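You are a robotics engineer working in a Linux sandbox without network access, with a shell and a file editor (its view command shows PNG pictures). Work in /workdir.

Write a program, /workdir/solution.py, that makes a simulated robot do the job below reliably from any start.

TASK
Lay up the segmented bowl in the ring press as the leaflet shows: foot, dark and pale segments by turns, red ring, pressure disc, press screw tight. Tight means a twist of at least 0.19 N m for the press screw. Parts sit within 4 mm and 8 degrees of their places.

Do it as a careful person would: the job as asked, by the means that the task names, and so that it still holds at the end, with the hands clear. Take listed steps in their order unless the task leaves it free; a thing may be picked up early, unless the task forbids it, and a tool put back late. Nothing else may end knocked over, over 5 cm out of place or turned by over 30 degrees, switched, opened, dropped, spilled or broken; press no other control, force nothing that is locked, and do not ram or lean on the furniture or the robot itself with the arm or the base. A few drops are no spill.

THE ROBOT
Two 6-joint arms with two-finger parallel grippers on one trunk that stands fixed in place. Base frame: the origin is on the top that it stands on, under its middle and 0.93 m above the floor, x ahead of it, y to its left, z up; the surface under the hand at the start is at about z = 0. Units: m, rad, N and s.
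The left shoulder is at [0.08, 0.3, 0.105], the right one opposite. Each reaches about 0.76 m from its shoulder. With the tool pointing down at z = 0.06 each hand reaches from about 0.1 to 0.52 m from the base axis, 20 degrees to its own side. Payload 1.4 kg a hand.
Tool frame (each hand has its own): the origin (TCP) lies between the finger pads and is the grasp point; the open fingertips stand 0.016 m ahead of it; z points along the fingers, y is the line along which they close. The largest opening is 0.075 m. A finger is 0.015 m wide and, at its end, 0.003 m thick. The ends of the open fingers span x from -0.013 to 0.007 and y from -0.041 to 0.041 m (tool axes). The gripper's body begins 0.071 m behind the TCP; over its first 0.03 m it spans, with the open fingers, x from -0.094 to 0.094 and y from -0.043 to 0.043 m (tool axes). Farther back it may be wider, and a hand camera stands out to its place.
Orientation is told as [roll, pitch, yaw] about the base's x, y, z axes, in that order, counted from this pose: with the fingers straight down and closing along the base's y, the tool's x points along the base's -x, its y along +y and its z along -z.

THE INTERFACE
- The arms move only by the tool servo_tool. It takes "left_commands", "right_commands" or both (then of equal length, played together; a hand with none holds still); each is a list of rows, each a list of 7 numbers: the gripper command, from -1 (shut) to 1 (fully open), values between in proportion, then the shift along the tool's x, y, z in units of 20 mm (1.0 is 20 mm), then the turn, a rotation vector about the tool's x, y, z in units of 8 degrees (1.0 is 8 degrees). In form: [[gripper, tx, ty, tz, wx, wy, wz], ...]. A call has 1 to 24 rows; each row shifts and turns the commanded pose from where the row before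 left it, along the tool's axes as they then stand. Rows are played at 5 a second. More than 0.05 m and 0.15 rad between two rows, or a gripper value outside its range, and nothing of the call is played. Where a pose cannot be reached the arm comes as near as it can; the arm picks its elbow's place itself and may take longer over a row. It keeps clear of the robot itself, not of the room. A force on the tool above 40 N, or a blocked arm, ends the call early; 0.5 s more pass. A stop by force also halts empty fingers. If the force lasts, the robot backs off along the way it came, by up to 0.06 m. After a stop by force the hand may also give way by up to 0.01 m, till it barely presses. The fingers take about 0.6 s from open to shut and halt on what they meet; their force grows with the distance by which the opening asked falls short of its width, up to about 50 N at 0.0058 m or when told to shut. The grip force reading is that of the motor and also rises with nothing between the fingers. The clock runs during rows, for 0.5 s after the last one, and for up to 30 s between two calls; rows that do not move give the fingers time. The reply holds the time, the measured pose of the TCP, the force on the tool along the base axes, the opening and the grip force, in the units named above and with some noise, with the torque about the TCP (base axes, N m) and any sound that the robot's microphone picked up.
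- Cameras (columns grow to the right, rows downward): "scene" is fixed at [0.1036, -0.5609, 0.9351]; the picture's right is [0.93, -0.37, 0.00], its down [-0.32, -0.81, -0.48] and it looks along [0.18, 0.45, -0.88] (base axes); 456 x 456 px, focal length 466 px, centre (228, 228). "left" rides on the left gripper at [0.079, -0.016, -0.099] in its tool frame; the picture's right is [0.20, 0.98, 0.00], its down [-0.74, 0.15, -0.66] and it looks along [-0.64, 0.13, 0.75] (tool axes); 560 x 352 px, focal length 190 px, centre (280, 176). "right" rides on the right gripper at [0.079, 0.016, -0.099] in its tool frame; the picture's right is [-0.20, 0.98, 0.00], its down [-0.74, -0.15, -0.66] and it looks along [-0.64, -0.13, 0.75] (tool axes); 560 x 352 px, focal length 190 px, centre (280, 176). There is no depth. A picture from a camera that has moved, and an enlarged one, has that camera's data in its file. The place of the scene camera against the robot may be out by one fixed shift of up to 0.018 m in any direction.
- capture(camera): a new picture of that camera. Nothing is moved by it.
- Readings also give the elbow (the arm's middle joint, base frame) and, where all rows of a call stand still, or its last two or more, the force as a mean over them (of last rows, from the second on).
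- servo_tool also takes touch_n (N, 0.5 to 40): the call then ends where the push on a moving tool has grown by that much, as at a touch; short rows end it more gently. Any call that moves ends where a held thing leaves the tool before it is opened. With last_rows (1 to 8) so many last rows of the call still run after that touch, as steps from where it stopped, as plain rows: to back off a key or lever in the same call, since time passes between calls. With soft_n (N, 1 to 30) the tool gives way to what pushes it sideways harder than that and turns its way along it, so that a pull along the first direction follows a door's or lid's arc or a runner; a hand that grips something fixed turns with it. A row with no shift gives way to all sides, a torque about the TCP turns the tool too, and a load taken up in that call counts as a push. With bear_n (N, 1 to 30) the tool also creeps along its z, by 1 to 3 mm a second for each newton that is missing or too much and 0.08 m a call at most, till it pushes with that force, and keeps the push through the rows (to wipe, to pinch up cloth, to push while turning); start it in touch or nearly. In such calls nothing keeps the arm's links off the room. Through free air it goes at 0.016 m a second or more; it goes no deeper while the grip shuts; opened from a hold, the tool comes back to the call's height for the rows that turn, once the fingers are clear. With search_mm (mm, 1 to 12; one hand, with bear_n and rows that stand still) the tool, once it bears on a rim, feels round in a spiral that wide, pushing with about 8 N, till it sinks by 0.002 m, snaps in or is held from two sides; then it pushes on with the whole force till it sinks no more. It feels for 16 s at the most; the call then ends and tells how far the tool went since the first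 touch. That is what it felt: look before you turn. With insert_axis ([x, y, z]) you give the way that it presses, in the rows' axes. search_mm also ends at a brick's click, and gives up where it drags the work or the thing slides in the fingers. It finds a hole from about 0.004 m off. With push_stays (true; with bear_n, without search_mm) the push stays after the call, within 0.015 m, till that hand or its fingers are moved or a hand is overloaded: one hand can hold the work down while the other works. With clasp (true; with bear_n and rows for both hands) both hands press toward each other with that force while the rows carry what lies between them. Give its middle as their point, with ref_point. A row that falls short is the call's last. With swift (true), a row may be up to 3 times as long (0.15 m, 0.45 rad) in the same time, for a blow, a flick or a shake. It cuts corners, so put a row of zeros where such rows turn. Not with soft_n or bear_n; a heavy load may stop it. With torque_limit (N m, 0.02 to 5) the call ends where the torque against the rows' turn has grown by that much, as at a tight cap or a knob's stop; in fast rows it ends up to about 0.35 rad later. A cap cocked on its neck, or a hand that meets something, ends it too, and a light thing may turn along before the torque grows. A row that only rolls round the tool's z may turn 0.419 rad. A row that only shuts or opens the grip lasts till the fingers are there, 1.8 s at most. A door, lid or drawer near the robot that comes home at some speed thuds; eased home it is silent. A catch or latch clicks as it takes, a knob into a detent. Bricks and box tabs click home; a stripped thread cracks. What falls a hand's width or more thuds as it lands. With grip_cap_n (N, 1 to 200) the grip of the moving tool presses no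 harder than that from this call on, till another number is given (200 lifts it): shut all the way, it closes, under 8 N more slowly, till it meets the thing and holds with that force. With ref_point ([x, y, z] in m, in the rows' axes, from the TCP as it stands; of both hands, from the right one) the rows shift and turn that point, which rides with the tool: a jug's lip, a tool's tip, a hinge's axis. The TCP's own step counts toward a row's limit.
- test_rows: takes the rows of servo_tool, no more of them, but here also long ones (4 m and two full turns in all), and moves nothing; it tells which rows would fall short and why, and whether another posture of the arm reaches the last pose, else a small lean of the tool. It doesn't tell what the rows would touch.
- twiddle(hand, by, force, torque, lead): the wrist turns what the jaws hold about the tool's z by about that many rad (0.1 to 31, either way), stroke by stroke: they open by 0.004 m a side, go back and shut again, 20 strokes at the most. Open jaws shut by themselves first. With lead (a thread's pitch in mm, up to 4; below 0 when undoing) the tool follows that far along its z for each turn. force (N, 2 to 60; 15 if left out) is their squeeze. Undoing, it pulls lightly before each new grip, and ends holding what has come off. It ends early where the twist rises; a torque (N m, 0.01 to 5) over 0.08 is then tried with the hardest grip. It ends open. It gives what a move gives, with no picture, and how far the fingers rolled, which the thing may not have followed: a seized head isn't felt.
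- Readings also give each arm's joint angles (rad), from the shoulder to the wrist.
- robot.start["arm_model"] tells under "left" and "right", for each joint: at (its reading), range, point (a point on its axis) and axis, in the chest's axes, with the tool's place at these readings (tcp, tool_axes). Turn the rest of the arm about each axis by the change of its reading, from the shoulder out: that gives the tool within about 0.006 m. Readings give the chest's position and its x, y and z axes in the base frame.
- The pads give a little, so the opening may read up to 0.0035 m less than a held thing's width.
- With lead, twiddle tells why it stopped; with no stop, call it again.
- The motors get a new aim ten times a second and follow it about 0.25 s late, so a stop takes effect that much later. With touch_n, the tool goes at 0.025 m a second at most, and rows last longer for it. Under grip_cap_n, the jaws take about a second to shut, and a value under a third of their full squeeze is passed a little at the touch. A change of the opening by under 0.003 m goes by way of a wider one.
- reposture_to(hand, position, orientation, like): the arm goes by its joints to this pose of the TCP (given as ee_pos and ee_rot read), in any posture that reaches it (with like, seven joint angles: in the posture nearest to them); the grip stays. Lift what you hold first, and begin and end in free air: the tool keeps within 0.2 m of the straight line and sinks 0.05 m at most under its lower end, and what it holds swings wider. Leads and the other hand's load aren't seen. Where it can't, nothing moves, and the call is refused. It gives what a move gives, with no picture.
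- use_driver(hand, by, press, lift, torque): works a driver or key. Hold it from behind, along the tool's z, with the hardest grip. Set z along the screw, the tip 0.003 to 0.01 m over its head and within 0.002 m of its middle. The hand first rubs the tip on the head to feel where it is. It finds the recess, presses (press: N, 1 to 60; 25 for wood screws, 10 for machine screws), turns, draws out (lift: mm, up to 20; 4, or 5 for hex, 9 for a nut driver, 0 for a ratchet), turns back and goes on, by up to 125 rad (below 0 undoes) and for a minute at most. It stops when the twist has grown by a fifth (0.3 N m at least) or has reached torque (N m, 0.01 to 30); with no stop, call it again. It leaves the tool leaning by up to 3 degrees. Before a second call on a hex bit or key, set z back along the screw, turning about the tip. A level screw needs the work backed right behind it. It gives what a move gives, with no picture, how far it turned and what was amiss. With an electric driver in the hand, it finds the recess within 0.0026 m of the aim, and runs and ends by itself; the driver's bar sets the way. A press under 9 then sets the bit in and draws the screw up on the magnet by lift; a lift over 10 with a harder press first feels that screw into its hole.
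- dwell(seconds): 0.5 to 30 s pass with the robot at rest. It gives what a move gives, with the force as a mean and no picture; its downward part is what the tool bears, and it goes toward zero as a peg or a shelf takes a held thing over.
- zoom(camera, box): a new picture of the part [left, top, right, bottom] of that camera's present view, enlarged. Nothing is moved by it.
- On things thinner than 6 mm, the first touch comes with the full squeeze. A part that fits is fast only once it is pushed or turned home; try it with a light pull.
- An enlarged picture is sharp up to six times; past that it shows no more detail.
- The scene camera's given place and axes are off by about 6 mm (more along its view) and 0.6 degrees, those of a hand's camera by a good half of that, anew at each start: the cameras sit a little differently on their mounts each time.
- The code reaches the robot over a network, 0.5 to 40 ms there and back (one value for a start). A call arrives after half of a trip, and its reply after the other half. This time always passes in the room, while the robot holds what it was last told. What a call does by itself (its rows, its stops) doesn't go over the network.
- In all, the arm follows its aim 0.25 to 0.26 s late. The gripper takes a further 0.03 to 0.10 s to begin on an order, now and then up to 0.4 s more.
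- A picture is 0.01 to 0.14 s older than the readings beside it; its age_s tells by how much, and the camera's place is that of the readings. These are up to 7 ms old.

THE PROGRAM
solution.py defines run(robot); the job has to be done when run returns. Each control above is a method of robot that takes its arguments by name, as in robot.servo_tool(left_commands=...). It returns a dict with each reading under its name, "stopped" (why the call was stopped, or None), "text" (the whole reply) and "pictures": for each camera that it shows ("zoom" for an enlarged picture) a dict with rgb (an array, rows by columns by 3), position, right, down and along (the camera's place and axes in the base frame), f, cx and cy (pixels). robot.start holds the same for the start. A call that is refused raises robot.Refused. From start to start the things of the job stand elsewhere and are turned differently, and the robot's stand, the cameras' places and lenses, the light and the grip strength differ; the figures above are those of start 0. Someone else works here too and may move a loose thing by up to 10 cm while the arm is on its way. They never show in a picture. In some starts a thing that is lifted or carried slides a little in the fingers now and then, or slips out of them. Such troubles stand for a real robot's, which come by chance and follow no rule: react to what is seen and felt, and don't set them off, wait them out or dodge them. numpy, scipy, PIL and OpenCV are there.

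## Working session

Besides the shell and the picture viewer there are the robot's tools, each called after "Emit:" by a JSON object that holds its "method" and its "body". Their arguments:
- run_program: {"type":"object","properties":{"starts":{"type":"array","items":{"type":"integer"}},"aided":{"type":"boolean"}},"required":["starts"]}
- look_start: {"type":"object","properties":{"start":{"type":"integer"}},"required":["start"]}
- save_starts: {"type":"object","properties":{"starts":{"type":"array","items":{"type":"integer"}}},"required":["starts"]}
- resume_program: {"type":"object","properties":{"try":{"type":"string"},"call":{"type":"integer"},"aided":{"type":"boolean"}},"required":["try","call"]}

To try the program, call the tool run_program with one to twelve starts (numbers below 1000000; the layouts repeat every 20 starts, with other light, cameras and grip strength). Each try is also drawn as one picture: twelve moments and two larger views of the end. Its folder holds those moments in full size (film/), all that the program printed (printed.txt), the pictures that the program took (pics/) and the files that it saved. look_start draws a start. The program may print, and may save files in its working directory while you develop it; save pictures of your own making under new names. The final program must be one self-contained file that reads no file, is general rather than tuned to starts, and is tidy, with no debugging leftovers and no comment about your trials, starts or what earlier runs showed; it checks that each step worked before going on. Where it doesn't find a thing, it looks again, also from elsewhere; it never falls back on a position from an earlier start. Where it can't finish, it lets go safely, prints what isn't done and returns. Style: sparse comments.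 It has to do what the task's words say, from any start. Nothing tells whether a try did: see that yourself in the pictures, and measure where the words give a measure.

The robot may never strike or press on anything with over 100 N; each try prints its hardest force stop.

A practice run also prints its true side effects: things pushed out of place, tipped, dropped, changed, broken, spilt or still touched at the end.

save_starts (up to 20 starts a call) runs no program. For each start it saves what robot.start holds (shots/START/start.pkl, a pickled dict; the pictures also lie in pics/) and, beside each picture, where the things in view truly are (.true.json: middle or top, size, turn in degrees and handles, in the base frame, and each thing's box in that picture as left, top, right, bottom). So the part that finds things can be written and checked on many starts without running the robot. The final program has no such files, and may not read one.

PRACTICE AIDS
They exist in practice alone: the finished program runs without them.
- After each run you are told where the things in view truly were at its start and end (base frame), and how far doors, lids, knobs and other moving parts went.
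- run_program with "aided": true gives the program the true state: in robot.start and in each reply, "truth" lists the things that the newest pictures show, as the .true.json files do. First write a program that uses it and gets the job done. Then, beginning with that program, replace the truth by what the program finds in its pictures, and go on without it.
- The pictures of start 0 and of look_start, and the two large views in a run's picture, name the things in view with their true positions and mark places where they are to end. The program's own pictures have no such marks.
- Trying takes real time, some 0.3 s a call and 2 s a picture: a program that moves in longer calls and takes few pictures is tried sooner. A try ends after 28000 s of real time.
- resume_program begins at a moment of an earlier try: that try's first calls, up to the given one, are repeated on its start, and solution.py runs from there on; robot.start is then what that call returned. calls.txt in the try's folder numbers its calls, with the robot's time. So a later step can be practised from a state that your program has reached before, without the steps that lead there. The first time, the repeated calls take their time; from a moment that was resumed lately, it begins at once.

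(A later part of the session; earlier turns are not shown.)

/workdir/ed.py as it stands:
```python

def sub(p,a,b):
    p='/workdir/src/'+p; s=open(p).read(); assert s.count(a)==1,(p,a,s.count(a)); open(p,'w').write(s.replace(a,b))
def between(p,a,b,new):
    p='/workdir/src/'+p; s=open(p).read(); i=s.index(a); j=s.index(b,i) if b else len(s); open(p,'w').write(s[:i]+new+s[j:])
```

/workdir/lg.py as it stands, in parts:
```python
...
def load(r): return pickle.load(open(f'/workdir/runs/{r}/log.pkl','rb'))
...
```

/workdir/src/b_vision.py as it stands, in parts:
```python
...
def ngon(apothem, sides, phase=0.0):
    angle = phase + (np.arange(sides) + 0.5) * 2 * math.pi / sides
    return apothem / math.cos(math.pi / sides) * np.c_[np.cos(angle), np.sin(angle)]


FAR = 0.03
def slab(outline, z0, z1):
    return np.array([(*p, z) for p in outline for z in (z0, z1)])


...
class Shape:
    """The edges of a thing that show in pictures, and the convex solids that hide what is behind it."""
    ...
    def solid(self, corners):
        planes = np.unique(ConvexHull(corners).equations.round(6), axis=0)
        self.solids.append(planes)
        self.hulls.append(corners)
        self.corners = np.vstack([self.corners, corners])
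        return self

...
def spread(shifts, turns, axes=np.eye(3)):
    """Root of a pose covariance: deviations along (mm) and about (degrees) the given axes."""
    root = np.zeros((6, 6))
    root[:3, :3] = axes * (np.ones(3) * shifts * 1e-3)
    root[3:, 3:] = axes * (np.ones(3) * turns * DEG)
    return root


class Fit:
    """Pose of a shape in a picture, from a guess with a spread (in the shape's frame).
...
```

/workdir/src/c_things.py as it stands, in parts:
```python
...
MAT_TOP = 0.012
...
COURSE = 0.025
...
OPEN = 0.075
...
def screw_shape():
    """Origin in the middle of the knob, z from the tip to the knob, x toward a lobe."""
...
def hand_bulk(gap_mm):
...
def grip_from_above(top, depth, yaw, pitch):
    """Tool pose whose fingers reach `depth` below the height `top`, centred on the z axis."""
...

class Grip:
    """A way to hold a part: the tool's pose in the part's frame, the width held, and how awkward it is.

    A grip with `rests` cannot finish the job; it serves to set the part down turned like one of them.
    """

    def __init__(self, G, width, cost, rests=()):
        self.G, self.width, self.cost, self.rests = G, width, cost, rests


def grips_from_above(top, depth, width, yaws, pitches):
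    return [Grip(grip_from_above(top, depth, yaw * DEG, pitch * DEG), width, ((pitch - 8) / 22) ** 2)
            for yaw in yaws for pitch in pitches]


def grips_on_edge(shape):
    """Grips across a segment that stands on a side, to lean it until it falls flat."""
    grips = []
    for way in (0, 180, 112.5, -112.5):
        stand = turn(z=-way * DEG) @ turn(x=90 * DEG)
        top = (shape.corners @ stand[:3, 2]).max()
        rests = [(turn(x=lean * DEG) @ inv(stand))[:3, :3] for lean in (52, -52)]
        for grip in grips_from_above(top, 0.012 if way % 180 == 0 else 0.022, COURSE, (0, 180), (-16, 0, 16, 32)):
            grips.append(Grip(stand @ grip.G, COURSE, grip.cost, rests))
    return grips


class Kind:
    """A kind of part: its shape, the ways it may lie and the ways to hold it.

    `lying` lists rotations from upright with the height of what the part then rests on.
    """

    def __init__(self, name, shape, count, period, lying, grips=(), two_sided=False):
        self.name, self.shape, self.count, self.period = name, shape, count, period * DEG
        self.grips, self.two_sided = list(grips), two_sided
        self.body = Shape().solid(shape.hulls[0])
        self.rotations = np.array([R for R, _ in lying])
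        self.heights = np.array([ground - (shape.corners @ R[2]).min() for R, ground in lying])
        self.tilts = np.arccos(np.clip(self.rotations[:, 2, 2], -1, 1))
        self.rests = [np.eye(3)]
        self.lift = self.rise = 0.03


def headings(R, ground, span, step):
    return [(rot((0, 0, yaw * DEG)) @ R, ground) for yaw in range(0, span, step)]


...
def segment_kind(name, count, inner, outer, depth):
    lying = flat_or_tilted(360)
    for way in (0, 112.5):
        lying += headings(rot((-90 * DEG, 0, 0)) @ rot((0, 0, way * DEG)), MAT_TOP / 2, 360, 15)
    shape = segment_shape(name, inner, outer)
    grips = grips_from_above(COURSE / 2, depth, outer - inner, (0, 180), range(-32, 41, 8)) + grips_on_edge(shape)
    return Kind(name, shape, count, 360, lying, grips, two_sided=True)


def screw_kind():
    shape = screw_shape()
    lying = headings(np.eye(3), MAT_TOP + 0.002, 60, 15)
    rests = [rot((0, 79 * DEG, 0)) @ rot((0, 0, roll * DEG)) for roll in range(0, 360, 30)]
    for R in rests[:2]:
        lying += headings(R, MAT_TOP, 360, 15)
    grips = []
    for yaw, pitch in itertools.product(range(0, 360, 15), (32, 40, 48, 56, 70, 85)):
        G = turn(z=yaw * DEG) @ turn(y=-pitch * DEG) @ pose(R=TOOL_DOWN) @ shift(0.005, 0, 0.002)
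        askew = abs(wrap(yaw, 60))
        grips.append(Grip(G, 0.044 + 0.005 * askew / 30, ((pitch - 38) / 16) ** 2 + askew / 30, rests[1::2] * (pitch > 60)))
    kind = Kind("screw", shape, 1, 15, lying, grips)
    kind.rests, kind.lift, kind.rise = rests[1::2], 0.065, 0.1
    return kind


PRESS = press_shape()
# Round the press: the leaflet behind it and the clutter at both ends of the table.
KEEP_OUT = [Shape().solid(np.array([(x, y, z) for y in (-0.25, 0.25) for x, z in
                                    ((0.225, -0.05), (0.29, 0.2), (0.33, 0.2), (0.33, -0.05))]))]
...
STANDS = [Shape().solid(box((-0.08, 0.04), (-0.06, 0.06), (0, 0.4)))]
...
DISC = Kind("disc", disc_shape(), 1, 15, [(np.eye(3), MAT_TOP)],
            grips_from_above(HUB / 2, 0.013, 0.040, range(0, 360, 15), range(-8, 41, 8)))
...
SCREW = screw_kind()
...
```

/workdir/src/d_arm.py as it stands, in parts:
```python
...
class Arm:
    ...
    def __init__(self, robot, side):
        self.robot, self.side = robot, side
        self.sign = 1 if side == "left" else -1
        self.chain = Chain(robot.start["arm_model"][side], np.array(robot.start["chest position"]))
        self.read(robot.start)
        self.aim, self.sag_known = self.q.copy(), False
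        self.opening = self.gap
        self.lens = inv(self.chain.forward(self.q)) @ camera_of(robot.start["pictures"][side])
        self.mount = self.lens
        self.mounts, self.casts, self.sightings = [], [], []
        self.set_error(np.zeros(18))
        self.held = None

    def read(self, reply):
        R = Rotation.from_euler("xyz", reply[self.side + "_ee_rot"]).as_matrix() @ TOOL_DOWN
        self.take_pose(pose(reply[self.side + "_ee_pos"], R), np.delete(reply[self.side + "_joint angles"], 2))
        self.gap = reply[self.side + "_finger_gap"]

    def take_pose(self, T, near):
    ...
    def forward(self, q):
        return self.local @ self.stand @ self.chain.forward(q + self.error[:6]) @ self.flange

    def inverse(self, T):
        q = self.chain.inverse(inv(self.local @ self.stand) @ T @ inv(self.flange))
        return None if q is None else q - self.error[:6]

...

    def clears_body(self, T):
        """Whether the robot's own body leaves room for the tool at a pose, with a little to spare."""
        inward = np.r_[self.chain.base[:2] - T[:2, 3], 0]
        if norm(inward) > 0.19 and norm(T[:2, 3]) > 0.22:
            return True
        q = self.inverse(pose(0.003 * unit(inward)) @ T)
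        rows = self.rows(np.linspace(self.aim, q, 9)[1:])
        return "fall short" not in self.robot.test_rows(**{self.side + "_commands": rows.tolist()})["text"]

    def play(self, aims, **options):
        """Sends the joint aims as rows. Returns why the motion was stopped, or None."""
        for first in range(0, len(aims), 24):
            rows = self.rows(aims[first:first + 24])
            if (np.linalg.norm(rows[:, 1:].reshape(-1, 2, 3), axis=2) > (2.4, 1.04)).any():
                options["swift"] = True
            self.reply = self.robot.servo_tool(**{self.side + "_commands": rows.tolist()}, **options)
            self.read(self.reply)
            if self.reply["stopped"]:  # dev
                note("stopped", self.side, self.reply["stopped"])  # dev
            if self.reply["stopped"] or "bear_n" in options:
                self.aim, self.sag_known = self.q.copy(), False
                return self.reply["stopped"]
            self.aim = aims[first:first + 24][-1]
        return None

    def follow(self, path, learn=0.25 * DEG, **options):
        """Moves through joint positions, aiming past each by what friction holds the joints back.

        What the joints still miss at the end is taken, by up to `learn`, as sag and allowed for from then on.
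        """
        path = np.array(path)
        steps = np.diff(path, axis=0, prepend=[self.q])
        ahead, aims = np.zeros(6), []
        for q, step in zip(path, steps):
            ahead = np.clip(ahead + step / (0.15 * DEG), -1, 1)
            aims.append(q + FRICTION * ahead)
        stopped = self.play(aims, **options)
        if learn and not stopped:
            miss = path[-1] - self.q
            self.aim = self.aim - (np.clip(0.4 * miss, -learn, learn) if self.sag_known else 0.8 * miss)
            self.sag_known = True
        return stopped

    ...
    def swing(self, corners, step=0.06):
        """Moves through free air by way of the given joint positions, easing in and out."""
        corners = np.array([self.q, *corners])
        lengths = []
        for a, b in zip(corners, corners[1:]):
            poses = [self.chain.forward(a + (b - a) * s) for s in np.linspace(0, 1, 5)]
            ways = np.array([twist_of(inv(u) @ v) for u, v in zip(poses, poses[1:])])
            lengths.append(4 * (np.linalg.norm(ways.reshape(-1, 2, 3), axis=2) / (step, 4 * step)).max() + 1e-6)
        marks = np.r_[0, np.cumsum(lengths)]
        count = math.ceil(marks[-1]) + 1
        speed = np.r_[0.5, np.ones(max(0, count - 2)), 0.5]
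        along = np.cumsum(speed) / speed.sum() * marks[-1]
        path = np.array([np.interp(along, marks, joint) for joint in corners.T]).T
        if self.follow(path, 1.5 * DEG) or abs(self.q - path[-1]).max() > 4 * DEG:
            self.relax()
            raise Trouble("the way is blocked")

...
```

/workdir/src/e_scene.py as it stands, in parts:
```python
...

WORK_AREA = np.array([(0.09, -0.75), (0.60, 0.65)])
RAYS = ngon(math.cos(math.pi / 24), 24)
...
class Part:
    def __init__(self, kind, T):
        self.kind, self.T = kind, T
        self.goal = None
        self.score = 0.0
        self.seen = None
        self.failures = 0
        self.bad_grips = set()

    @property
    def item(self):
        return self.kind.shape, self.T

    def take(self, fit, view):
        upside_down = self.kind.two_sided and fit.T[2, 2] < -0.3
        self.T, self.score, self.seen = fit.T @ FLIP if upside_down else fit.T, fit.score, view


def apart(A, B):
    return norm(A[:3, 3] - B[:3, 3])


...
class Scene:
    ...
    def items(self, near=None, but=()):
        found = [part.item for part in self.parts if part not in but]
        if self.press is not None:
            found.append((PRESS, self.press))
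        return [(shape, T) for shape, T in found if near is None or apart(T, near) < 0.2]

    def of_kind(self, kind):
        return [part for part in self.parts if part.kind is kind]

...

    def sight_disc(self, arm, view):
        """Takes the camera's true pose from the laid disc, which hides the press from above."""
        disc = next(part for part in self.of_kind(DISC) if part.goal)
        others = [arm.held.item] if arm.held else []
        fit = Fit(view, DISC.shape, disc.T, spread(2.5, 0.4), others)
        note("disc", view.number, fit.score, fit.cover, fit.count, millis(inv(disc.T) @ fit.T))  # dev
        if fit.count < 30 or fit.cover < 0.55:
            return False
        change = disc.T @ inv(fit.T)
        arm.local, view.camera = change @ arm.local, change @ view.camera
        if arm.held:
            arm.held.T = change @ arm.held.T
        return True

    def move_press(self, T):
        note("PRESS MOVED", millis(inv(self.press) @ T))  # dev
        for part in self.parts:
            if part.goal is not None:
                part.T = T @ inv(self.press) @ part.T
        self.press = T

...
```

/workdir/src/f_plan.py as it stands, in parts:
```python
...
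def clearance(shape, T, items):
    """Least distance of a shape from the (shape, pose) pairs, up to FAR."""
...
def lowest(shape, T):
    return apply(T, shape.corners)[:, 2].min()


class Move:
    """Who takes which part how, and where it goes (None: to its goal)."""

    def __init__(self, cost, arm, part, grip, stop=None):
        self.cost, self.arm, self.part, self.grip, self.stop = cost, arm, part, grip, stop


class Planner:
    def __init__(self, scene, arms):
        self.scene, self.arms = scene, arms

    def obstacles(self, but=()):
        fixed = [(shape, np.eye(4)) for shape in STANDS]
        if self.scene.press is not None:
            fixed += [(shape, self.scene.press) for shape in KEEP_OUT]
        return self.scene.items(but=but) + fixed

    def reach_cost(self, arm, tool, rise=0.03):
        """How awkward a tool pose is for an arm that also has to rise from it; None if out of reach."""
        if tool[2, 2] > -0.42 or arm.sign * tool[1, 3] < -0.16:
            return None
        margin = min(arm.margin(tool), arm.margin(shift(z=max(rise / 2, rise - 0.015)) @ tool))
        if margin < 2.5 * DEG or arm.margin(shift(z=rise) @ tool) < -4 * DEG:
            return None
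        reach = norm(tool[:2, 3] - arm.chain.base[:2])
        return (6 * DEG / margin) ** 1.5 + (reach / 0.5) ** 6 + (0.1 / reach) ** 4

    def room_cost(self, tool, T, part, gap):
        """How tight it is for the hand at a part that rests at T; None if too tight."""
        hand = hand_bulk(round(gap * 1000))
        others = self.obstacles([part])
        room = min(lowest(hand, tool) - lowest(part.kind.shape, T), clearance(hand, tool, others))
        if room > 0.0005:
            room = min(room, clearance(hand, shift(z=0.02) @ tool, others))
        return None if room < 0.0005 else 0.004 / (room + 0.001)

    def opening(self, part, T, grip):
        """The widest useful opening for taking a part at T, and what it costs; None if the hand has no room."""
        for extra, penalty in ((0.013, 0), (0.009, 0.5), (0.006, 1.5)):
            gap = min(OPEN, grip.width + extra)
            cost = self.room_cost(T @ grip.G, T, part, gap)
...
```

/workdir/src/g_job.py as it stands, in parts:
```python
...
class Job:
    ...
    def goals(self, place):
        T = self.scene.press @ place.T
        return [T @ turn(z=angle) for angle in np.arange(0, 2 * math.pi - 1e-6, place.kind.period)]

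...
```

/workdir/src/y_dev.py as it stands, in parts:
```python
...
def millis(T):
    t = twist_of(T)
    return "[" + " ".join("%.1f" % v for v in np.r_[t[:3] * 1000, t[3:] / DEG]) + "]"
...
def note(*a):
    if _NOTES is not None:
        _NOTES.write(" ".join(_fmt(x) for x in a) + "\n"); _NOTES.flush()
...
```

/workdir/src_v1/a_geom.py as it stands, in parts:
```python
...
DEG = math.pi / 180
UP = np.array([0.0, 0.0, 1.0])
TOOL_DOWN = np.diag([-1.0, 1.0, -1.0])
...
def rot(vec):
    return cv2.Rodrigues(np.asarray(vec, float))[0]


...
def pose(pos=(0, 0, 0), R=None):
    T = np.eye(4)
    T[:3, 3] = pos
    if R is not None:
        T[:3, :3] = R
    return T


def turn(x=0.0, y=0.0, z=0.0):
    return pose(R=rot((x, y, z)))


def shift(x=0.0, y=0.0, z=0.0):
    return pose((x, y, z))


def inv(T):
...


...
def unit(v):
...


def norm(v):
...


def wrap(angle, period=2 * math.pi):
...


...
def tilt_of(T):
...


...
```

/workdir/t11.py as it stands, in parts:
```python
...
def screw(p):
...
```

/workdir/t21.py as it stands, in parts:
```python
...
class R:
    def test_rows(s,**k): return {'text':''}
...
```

```bash
cd /workdir; cp -r src src_v2; rm src/x_dev.py; python - <<'E'
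from ed import *
# ---- arm
between('d_arm.py','    def clears_body','    def follow','''    def clears_body(self, T):
        """Whether the robot's own body leaves room for the tool at a pose, with a little to spare."""
        inward = np.r_[self.chain.base[:2] - T[:2, 3], 0]
        if norm(inward) > 0.2 and norm(T[:2, 3]) > 0.22:
            return True
        q = self.inverse(pose(0.003 * unit(inward)) @ T)
        if q is None:
            return False
        rows = self.rows(np.linspace(self.aim, q, 9)[1:])
        text = self.robot.test_rows(**{self.side + "_commands": rows.tolist()})["text"]
        return "8 (row" not in text or "other arm" in text

    def play(self, aims, **options):
        """Sends the joint aims as rows. Returns why the motion was stopped, or None."""
        longest = np.array([2.4, 1.04]) * (3 if options.get("swift") else 1)
        counts = np.ceil(np.linalg.norm(self.rows(aims)[:, 1:].reshape(-1, 2, 3), axis=2) / longest + 1e-9).max(axis=1)
        aims = [q for a, b, count in zip([self.aim, *aims], aims, counts)
                for q in np.linspace(a, b, int(count + (count > 1)) + 1)[1:]]
        for first in range(0, len(aims), 24):
            rows = self.rows(aims[first:first + 24])
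            reply = self.robot.servo_tool(**{self.side + "_commands": rows.tolist()}, **options)
            self.read(reply)
            stopped = reply["stopped"] or ("out of reach" if "out of reach" in reply["text"] else None)
            if stopped:
                note("stopped", self.side, stopped[:70], [str(reply[k])[:120] for k in reply if "reach" in k])  # dev
                self.aim, self.sag_known = self.q.copy(), False
                return stopped
            self.aim = aims[first:first + 24][-1]
        return None

''')
sub('d_arm.py','''        self.gap = reply[self.side + "_finger_gap"]
''','''        self.gap, self.torque = reply[self.side + "_finger_gap"], reply[self.side + "_torque"]
        self.force = reply[self.side + "_ft_force"]  # dev
''')
sub('d_arm.py','if self.follow(path, 1.5 * DEG) or','if self.follow(path, 1.5 * DEG, swift=True) or')
sub('d_arm.py','''        self.held = None

    def read''','''        self.held = None
        self.hold = self.width = self.way = self.origin = None

    def read''')
# ---- things
between('c_things.py','class Grip:','class Kind:','''class Grip:
    """A way to hold a part: the tool's pose G in the part's frame, the width held, and how awkward it is.

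    The hand comes to it turned by `slant`, to which the part gives way. A grip that is not `final` serves
    only to set the part down elsewhere, turned like one of `rests` if it is meant to fall over.
    """

    def __init__(self, G, width, cost, final=True, rests=(), slant=0.0):
        self.G, self.width, self.cost, self.final, self.rests = G, width, cost, final, rests
        self.way_in = G @ shift(z=0.007) @ turn(x=slant) @ shift(z=-0.007)


def grips_from_above(top, depth, width, yaws, pitches):
    return [Grip(grip_from_above(top, depth, yaw * DEG, pitch * DEG), width, ((pitch - 8) / 22) ** 2)
            for yaw in yaws for pitch in pitches]


def grips_on_edge(shape, slants):
    """Grips across a segment that stands on a side, to lean it until it falls flat."""
    grips = []
    for way, slant in itertools.product((0, 180, 112.5, -112.5), slants):
        stand = turn(z=-way * DEG) @ turn(x=90 * DEG)
        top = (shape.corners @ stand[:3, 2]).max()
        rests = [(turn(x=lean * DEG) @ inv(stand))[:3, :3] for lean in (52, -52)]
        for grip in grips_from_above(top, 0.022 if way % 180 else 0.014, COURSE, (0, 180), range(-16, 49, 16)):
            grips.append(Grip(stand @ grip.G, COURSE, grip.cost + abs(slant) / 7, False, rests, slant * DEG))
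    return grips


def spare_grips(shape):
    """Grips for a segment in an awkward spot: slanted ones, and those between a mitre and the corner opposite."""
    grips = grips_on_edge(shape, (-14, 14))
    for yaw in (0, 180, 67.5, -67.5, 112.5, -112.5):
        corners = shape.corners @ rot(UP * yaw * DEG)
        low, high = corners[corners[:, 1].argmin()], corners[corners[:, 1].argmax()]
        along = 0.0 if yaw % 180 == 0 else min(low[0], high[0], key=abs)
        middle = turn(z=yaw * DEG) @ shift(along, (low[1] + high[1]) / 2)
        plain = grips_from_above(COURSE / 2, 0.014, high[1] - low[1], (0,), range(-28, 57, 12))
        for grip, slant in itertools.product(plain, (0, -14, 14)):
            cost = grip.cost + 0.5 * (yaw % 180 != 0) + abs(slant) / 7
            grips.append(Grip(middle @ grip.G, grip.width, cost, False, slant=slant * DEG))
    return grips


''')
sub('c_things.py','''    def __init__(self, name, shape, count, period, lying, grips=(), two_sided=False):
        self.name, self.shape, self.count, self.period = name, shape, count, period * DEG
        self.grips, self.two_sided = list(grips), two_sided''','''    def __init__(self, name, shape, count, period, lying, grips=(), spares=(), two_sided=False):
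        self.name, self.shape, self.count, self.period = name, shape, count, period * DEG
        self.grips, self.spares, self.two_sided = list(grips), list(spares), two_sided''')
sub('c_things.py''','''range(-32, 41, 8)) + grips_on_edge(shape)
    return Kind(name, shape, count, 360, lying, grips, two_sided=True)''','''range(-32, 41, 8))
    return Kind(name, shape, count, 360, lying, grips + grips_on_edge(shape, (0,)), spare_grips(shape), two_sided=True)''')
between('c_things.py','def screw_kind','PRESS = press_shape','''def knob_grip(yaw, pitch):
    return turn(z=yaw) @ turn(y=-pitch) @ pose(R=TOOL_DOWN) @ shift(0.005, 0, 0.002)


def screw_kind():
    shape = screw_shape()
    lying = headings(np.eye(3), MAT_TOP + 0.001, 60, 15)
    rests = [rot((0, 79 * DEG, 0)) @ rot((0, 0, roll * DEG)) for roll in range(0, 360, 30)]
    for R in rests[:2]:
        lying += headings(R, MAT_TOP, 360, 15)
    grips = []
    for yaw, pitch in itertools.product(range(0, 360, 15), (32, 40, 48, 56, 70, 85)):
        askew = abs(wrap(yaw, 60)) / 30
        cost = ((pitch - 38) / 16) ** 2 + askew
        grips.append(Grip(knob_grip(yaw * DEG, pitch * DEG), 0.045 + 0.004 * askew, cost, pitch < 60))
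    kind = Kind("screw", shape, 1, 15, lying, grips)
    kind.rests, kind.lift, kind.rise = rests[1::2], 0.065, 0.1
    return kind


''')
# ---- planner
between('f_plan.py','class Move:',None,'''class Move:
    """Who takes which part how, and where it goes (None: to its goal)."""

    def __init__(self, cost, arm, part, grip, stop=None):
        self.cost, self.arm, self.part, self.grip, self.stop = cost, arm, part, grip, stop

    @functools.cached_property
    def possible(self):
        return self.arm.clears_body(self.part.T @ self.grip.way_in)

    def to(self, stop, cost):
        return Move(cost, self.arm, self.part, self.grip, stop)


def first_possible(moves, count):
    return list(itertools.islice((move for move in moves if move.possible), count))


class Planner:
    def __init__(self, scene, arms):
        self.scene, self.arms = scene, arms

    def obstacles(self, but=()):
        fixed = [] if self.scene.press is None else [(shape, self.scene.press) for shape in KEEP_OUT]
        return self.scene.items(but=but) + fixed

    def reach_cost(self, arm, tool, rise=0.03):
        """How awkward a tool pose is for an arm that also has to rise from it; None if out of reach."""
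        if tool[2, 2] > -0.42 or arm.sign * tool[1, 3] < -0.16:
            return None
        margin = min(arm.margin(tool), arm.margin(shift(z=max(rise / 2, rise - 0.015)) @ tool))
        if margin < 2.5 * DEG or arm.margin(shift(z=rise) @ tool) < -4 * DEG:
            return None
        reach = norm(tool[:2, 3] - arm.chain.base[:2])
        return (6 * DEG / margin) ** 1.5 + (reach / 0.5) ** 6 + (0.1 / reach) ** 4

    def room_cost(self, tool, T, part, gap):
        """How tight it is for the hand at a part that rests at T; None if too tight."""
        hand = hand_bulk(round(gap * 1000))
        others = self.obstacles([part])
        room = min(lowest(hand, tool) - lowest(part.kind.shape, T), clearance(hand, tool, others))
        if room > 0.0005:
            room = min(room, clearance(hand, shift(z=0.02) @ tool, others))
        return None if room < 0.0005 else 0.004 / (room + 0.001)

    def opening(self, part, T, grip):
        """The widest useful opening for taking a part at T, and what it costs; None if the hand has no room."""
        for extra, penalty in ((0.013, 0), (0.009, 0.5), (0.006, 1.5)):
            gap = min(OPEN, grip.width + extra)
            cost = self.room_cost(T @ grip.way_in, T, part, gap)
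            if cost is not None and (cost < 1.2 or extra < 0.01):
                return gap, cost + penalty
        return None

    def pick_cost(self, arm, part, grip):
        cost = self.reach_cost(arm, part.T @ grip.way_in, part.lift)
        found = None if cost is None else self.opening(part, part.T, grip)
        return found and cost + found[1] + grip.cost

    def picks(self, parts, spare=False):
        """The ways to take up one of the parts, cheapest first."""
        moves = []
        for part, arm in itertools.product(parts, self.arms):
            for grip in part.kind.grips + part.kind.spares * spare:
                cost = self.pick_cost(arm, part, grip)
                if cost:
                    moves.append(Move(cost + 2 * part.failures + 8 * ((arm, grip) in part.bad_grips), arm, part, grip))
        return sorted(moves, key=lambda move: move.cost)

    def best_goal(self, arm, part, goals, G, width):
        """The cheapest of the goal poses for a part held by G, with its cost; None if there is none."""
        costs = [(self.reach_cost(arm, T @ G, part.kind.rise), i) for i, T in enumerate(goals)]
        for cost, i in sorted(pair for pair in costs if pair[0] is not None)[:4]:
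            if self.room_cost(goals[i] @ G, goals[i], part, width + 0.005) is not None:
                return goals[i], cost
        return None

    def spots(self, part, near):
        """Free, flat places on the mat where a part can be set down, nearest first."""
        radius = np.linalg.norm(part.kind.shape.corners - part.kind.shape.corners.mean(axis=0), axis=1).max()
        radius = min(radius, 0.068)
        cells = int(radius / 0.01) + 1
        flat = cv2.blur(self.scene.mat.astype(np.float32), (2 * cells + 1,) * 2, borderType=cv2.BORDER_CONSTANT)
        closed = cv2.morphologyEx(self.scene.mat.astype(np.uint8), cv2.MORPH_CLOSE, np.ones((7, 7)))
        level = cv2.erode(closed, np.ones((2 * cells + 1,) * 2), borderValue=0) * (flat > 0.4)
        spots = self.scene.cells[::2, ::2][level[::2, ::2] > 0]
        spots = spots[np.argsort(np.linalg.norm(spots[:, :2] - near[:2], axis=1))]
        others, pillar = self.obstacles([part]), Shape().solid(slab(ngon(radius, 8), 0, 0.04))
        return list(itertools.islice((spot for spot in spots if clearance(pillar, pose(spot), others) > 0.006), 60))

    @staticmethod
    def stops(kind, spots, rests):
        """The poses of a part that rests on one of the spots, turned like one of `rests` but for its heading."""
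        poses = []
        for rest, yaw in itertools.product(rests, range(0, 360, 30)):
            R = rot(UP * yaw * DEG) @ rest
            corners = kind.shape.corners @ R.T
            foot = np.r_[(corners.min(axis=0) + corners.max(axis=0))[:2] / 2, corners[:, 2].min()]
            poses.append(pose(-foot, R))
        return [pose(spot) @ T for spot in spots for T in poses]

    def plan(self, parts, goals):
        """The next move that brings one of the parts to one of the goals, or nearer to it."""
        finishes = {}
        for arm, grip in itertools.product(self.arms, parts[0].kind.grips):
            found = grip.final and self.best_goal(arm, parts[0], goals, grip.G, grip.width)
            if found:
                finishes[arm, grip] = found[1] + grip.cost
        direct = [move.to(None, move.cost + finishes[move.arm, move.grip])
                  for move in self.picks(parts) if (move.arm, move.grip) in finishes]
        best = next((move for move in sorted(direct, key=lambda move: move.cost) if move.possible), None)
        if best is None or best.cost > 6:
            picks = self.picks(parts, spare=True)
            indirect = self.by_way_of_stop(picks, finishes, np.array([0.29, 0.6 * goals[0][1, 3]]))
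            if indirect and (best is None or indirect.cost + 2.5 < best.cost):
                best = indirect
            if best is None:
                best = self.aside(picks)
        return best

    def by_way_of_stop(self, picks, finishes, near):
        """A move to a place on the mat from which another grip reaches the goal."""
        picks = first_possible((move for move in picks if not move.grip.rests), 24)
        if not picks:
            return None
        kind = picks[0].part.kind
        finishes = sorted(finishes.items(), key=lambda item: item[1])[:90]
        onward = []
        for T in self.stops(kind, self.spots(picks[0].part, near)[::8 if kind is SCREW else 2], kind.rests):
            costs = [(self.reach_cost(arm, T @ grip.G), cost, i) for i, ((arm, grip), cost) in enumerate(finishes)]
            costs = [(reach + cost, i) for reach, cost, i in costs if reach is not None]
            onward += [(cost, T, finishes[i][0]) for cost, i in sorted(costs)[:2]]
        onward.sort(key=lambda option: option[0])
        options = []
        for (cost, T, finish), move in itertools.product(onward[:400], picks):
            reach = self.reach_cost(move.arm, T @ move.grip.G)
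            if reach is not None:
                options.append((cost + move.cost + reach, T, move, finish))
        options.sort(key=lambda option: option[0])
        best = None
        for cost, T, move, (arm, grip) in options[:200]:
            if best and cost + 0.6 > best.cost:
                break
            leave = self.room_cost(T @ move.grip.G, T, move.part, move.grip.width + 0.01)
            take = leave and self.opening(move.part, T, grip)
            if take and (best is None or cost + leave + take[1] < best.cost):
                if move.arm.clears_body(T @ move.grip.G) and arm.clears_body(T @ grip.G):
                    best = move.to(T, cost + leave + take[1])
        return best

    def aside(self, picks):
        """A move that takes a part to some other free place on the mat."""
        for move in first_possible(picks, 12):
            here = move.part.T[:3, 3]
            spots = self.spots(move.part, (here + move.arm.chain.base + (0.5, 0, 0)) / 2.5)
            T = self.any_stop(move.arm, move.part, move.grip, move.grip.G, [s for s in spots if norm(s - here) > 0.06])
            if T is not None:
                return move.to(T, move.cost)
        return None

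    def any_stop(self, arm, part, grip, G, spots):
        """A pose on one of the spots in which the arm can leave a part that it holds by G."""
        stops = self.stops(part.kind, spots, grip.rests or part.kind.rests)
        costs = [(self.reach_cost(arm, T @ G), i) for i, T in enumerate(stops)]
        for _, i in sorted((cost + 2 * i / len(stops), i) for cost, i in costs if cost is not None)[:150]:
            tool = stops[i] @ G
            if self.room_cost(tool, stops[i], part, grip.width + 0.01) is not None and arm.clears_body(tool):
                return stops[i]
        return None

    def route(self, arm, goal):
        """Joint positions by way of which the arm gets to `goal` high enough over everything."""
        others = self.obstacles([arm.held]) + [(shape, np.eye(4)) for shape in STANDS]
        others += [(hand_bulk(75), other.tool) for other in self.arms if other is not arm]
        moving = [(hand_bulk(round(max(arm.gap, arm.opening) * 1000)), np.eye(4))]
        if arm.held:
            moving.append((arm.held.kind.shape, arm.hold))

        def room(q):
            tool = arm.forward(q)
            return min(min(clearance(shape, tool @ T, others), lowest(shape, tool @ T) - 2 * MAT_TOP) for shape, T in moving)

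        def raised(q, height):
            for _ in range(20):
                if arm.forward(q)[2, 3] < height:
                    q = q - 2 * DEG * np.eye(6)[1 if q[1] > 0 else 2]
            return q

        ends = np.array([room(arm.q), room(goal)])
        best = None
        for height in (0, 0.09, 0.11, 0.14, 0.17, 0.21, 0.25, 0.3):
            corners = [arm.q, raised(arm.q, height), raised(goal, height), goal]
            path = np.vstack([np.linspace(a, b, 1 + math.ceil(abs(b - a).max() / (6 * DEG) + apart(
                arm.forward(a), arm.forward(b)) / 0.03), endpoint=False) for a, b in zip(corners, corners[1:])])
            worst = FAR
            for q in path:
                gone = np.array([abs(q - end).max() for end in (arm.q, goal)])
                worst = min(worst, room(q) - min(0.018, *(ends - 0.002 + 0.02 * gone)))
                if best and worst < best[0]:
                    break
            if best is None or worst > best[0] + 0.002:
                best = worst, corners[1:]
            if worst >= 0:
                break
        note("route" if best[0] > -0.004 else "TIGHT route", height, best[0], ends)  # dev
        return best[1]
''')
sub('e_scene.py','''    def take(self, fit, view):''','''    @property
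    def lift(self):
        return self.kind.lift if tilt_of(self.T) < 45 * DEG else 0.03

    def take(self, fit, view):''')
sub('e_scene.py','(0.60, 0.65)','(0.575, 0.65)')
between('e_scene.py','    def sight_disc','    def move_press','''    def sight_disc(self, arm, view):
        """Takes the camera's true pose from the laid disc, which hides the press from above."""
        disc = next(part for part in self.of_kind(DISC) if part.goal)
        fit = Fit(view, DISC.shape, disc.T, spread(2.5, 0.4), [screw.item for screw in self.of_kind(SCREW)])
        note("disc", view.number, fit.score, fit.cover, fit.count, millis(inv(disc.T) @ fit.T))  # dev
        if fit.count < 30 or fit.cover < 0.55:
            return False
        if arm.held and not np.allclose(arm.local, np.eye(4)) and norm((fit.T - disc.T)[:2, 3]) > 0.0025:
            note("DISC MOVED")  # dev
            disc.T = pose((*fit.T[:2, 3], disc.T[2, 3]), disc.T[:3, :3])
        change = disc.T @ inv(fit.T)
        arm.local, view.camera = change @ arm.local, change @ view.camera
        view.hand = [(shape, arm.tool) for shape, _ in view.hand]
        if arm.held:
            arm.held.T = change @ arm.held.T
        return True

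''')
E
python - <<'E'
import glob,json
import numpy as np
X=[]
for s in range(20):
    seen={}
    for f in glob.glob('/workdir/shots/%d/pics/*.true.json'%s):
        j=json.load(open(f)); L=j if isinstance(j,list) else j.get('things',j)
        for t in L: seen[(t['name'],tuple(t['centre']))]=t
    P=[t for t in seen.values() if 'segment' in t['name'] or 'foot' in t['name'] or 'disc' in t['name'] or 'screw' in t['name']]
    print(s,len(P),'xmax',max(t['centre'][0] for t in P),'xmin',min(t['centre'][0] for t in P),'near',[ (t['name'][:3],t['centre'],t['tilt']) for t in P if min(np.hypot(t['centre'][0]-.08,t['centre'][1]-y) for y in(.3,-.3))<0.125])
E
```

```text
0 16 xmax 0.443 xmin 0.178 near [('red', [0.182, -0.294, 0.013], 0)]
1 16 xmax 0.426 xmin 0.176 near [('red', [0.176, -0.288, 0.017], 13)]
2 16 xmax 0.44 xmin 0.172 near [('map', [0.188, 0.329, 0.013], 0)]
3 16 xmax 0.41 xmin 0.169 near []
4 16 xmax 0.443 xmin 0.179 near [('map', [0.179, 0.249, 0.017], 90), ('red', [0.183, -0.353, 0.016], 90)]
5 16 xmax 0.462 xmin 0.173 near [('red', [0.173, -0.373, 0.013], 0)]
6 16 xmax 0.418 xmin 0.174 near []
7 16 xmax 0.437 xmin 0.165 near [('red', [0.165, -0.263, 0.013], 0)]
8 16 xmax 0.443 xmin 0.187 near [('map', [0.19, 0.25, 0.025], 0), ('wal', [0.187, 0.35, 0.025], 0)]
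9 16 xmax 0.452 xmin 0.172 near [('wal', [0.172, 0.256, 0.017], 90), ('red', [0.173, -0.224, 0.013], 0)]
10 16 xmax 0.469 xmin 0.194 near []
11 16 xmax 0.437 xmin 0.195 near []
12 16 xmax 0.441 xmin 0.174 near [('red', [0.174, -0.346, 0.016], 90)]
13 16 xmax 0.475 xmin 0.196 near []
14 16 xmax 0.424 xmin 0.178 near []
15 16 xmax 0.41 xmin 0.167 near [('wal', [0.196, 0.337, 0.021], 18), ('red', [0.176, -0.222, 0.016], 90), ('red', [0.167, -0.321, 0.013], 0)]
16 16 xmax 0.449 xmin 0.166 near [('red', [0.166, -0.278, 0.013], 0), ('red', [0.185, -0.347, 0.013], 0)]
17 16 xmax 0.424 xmin 0.141 near [('wal', [0.167, 0.246, 0.025], 0), ('red', [0.193, -0.312, 0.025], 0)]
18 16 xmax 0.447 xmin 0.172 near []
19 16 xmax 0.42 xmin 0.182 near []
```

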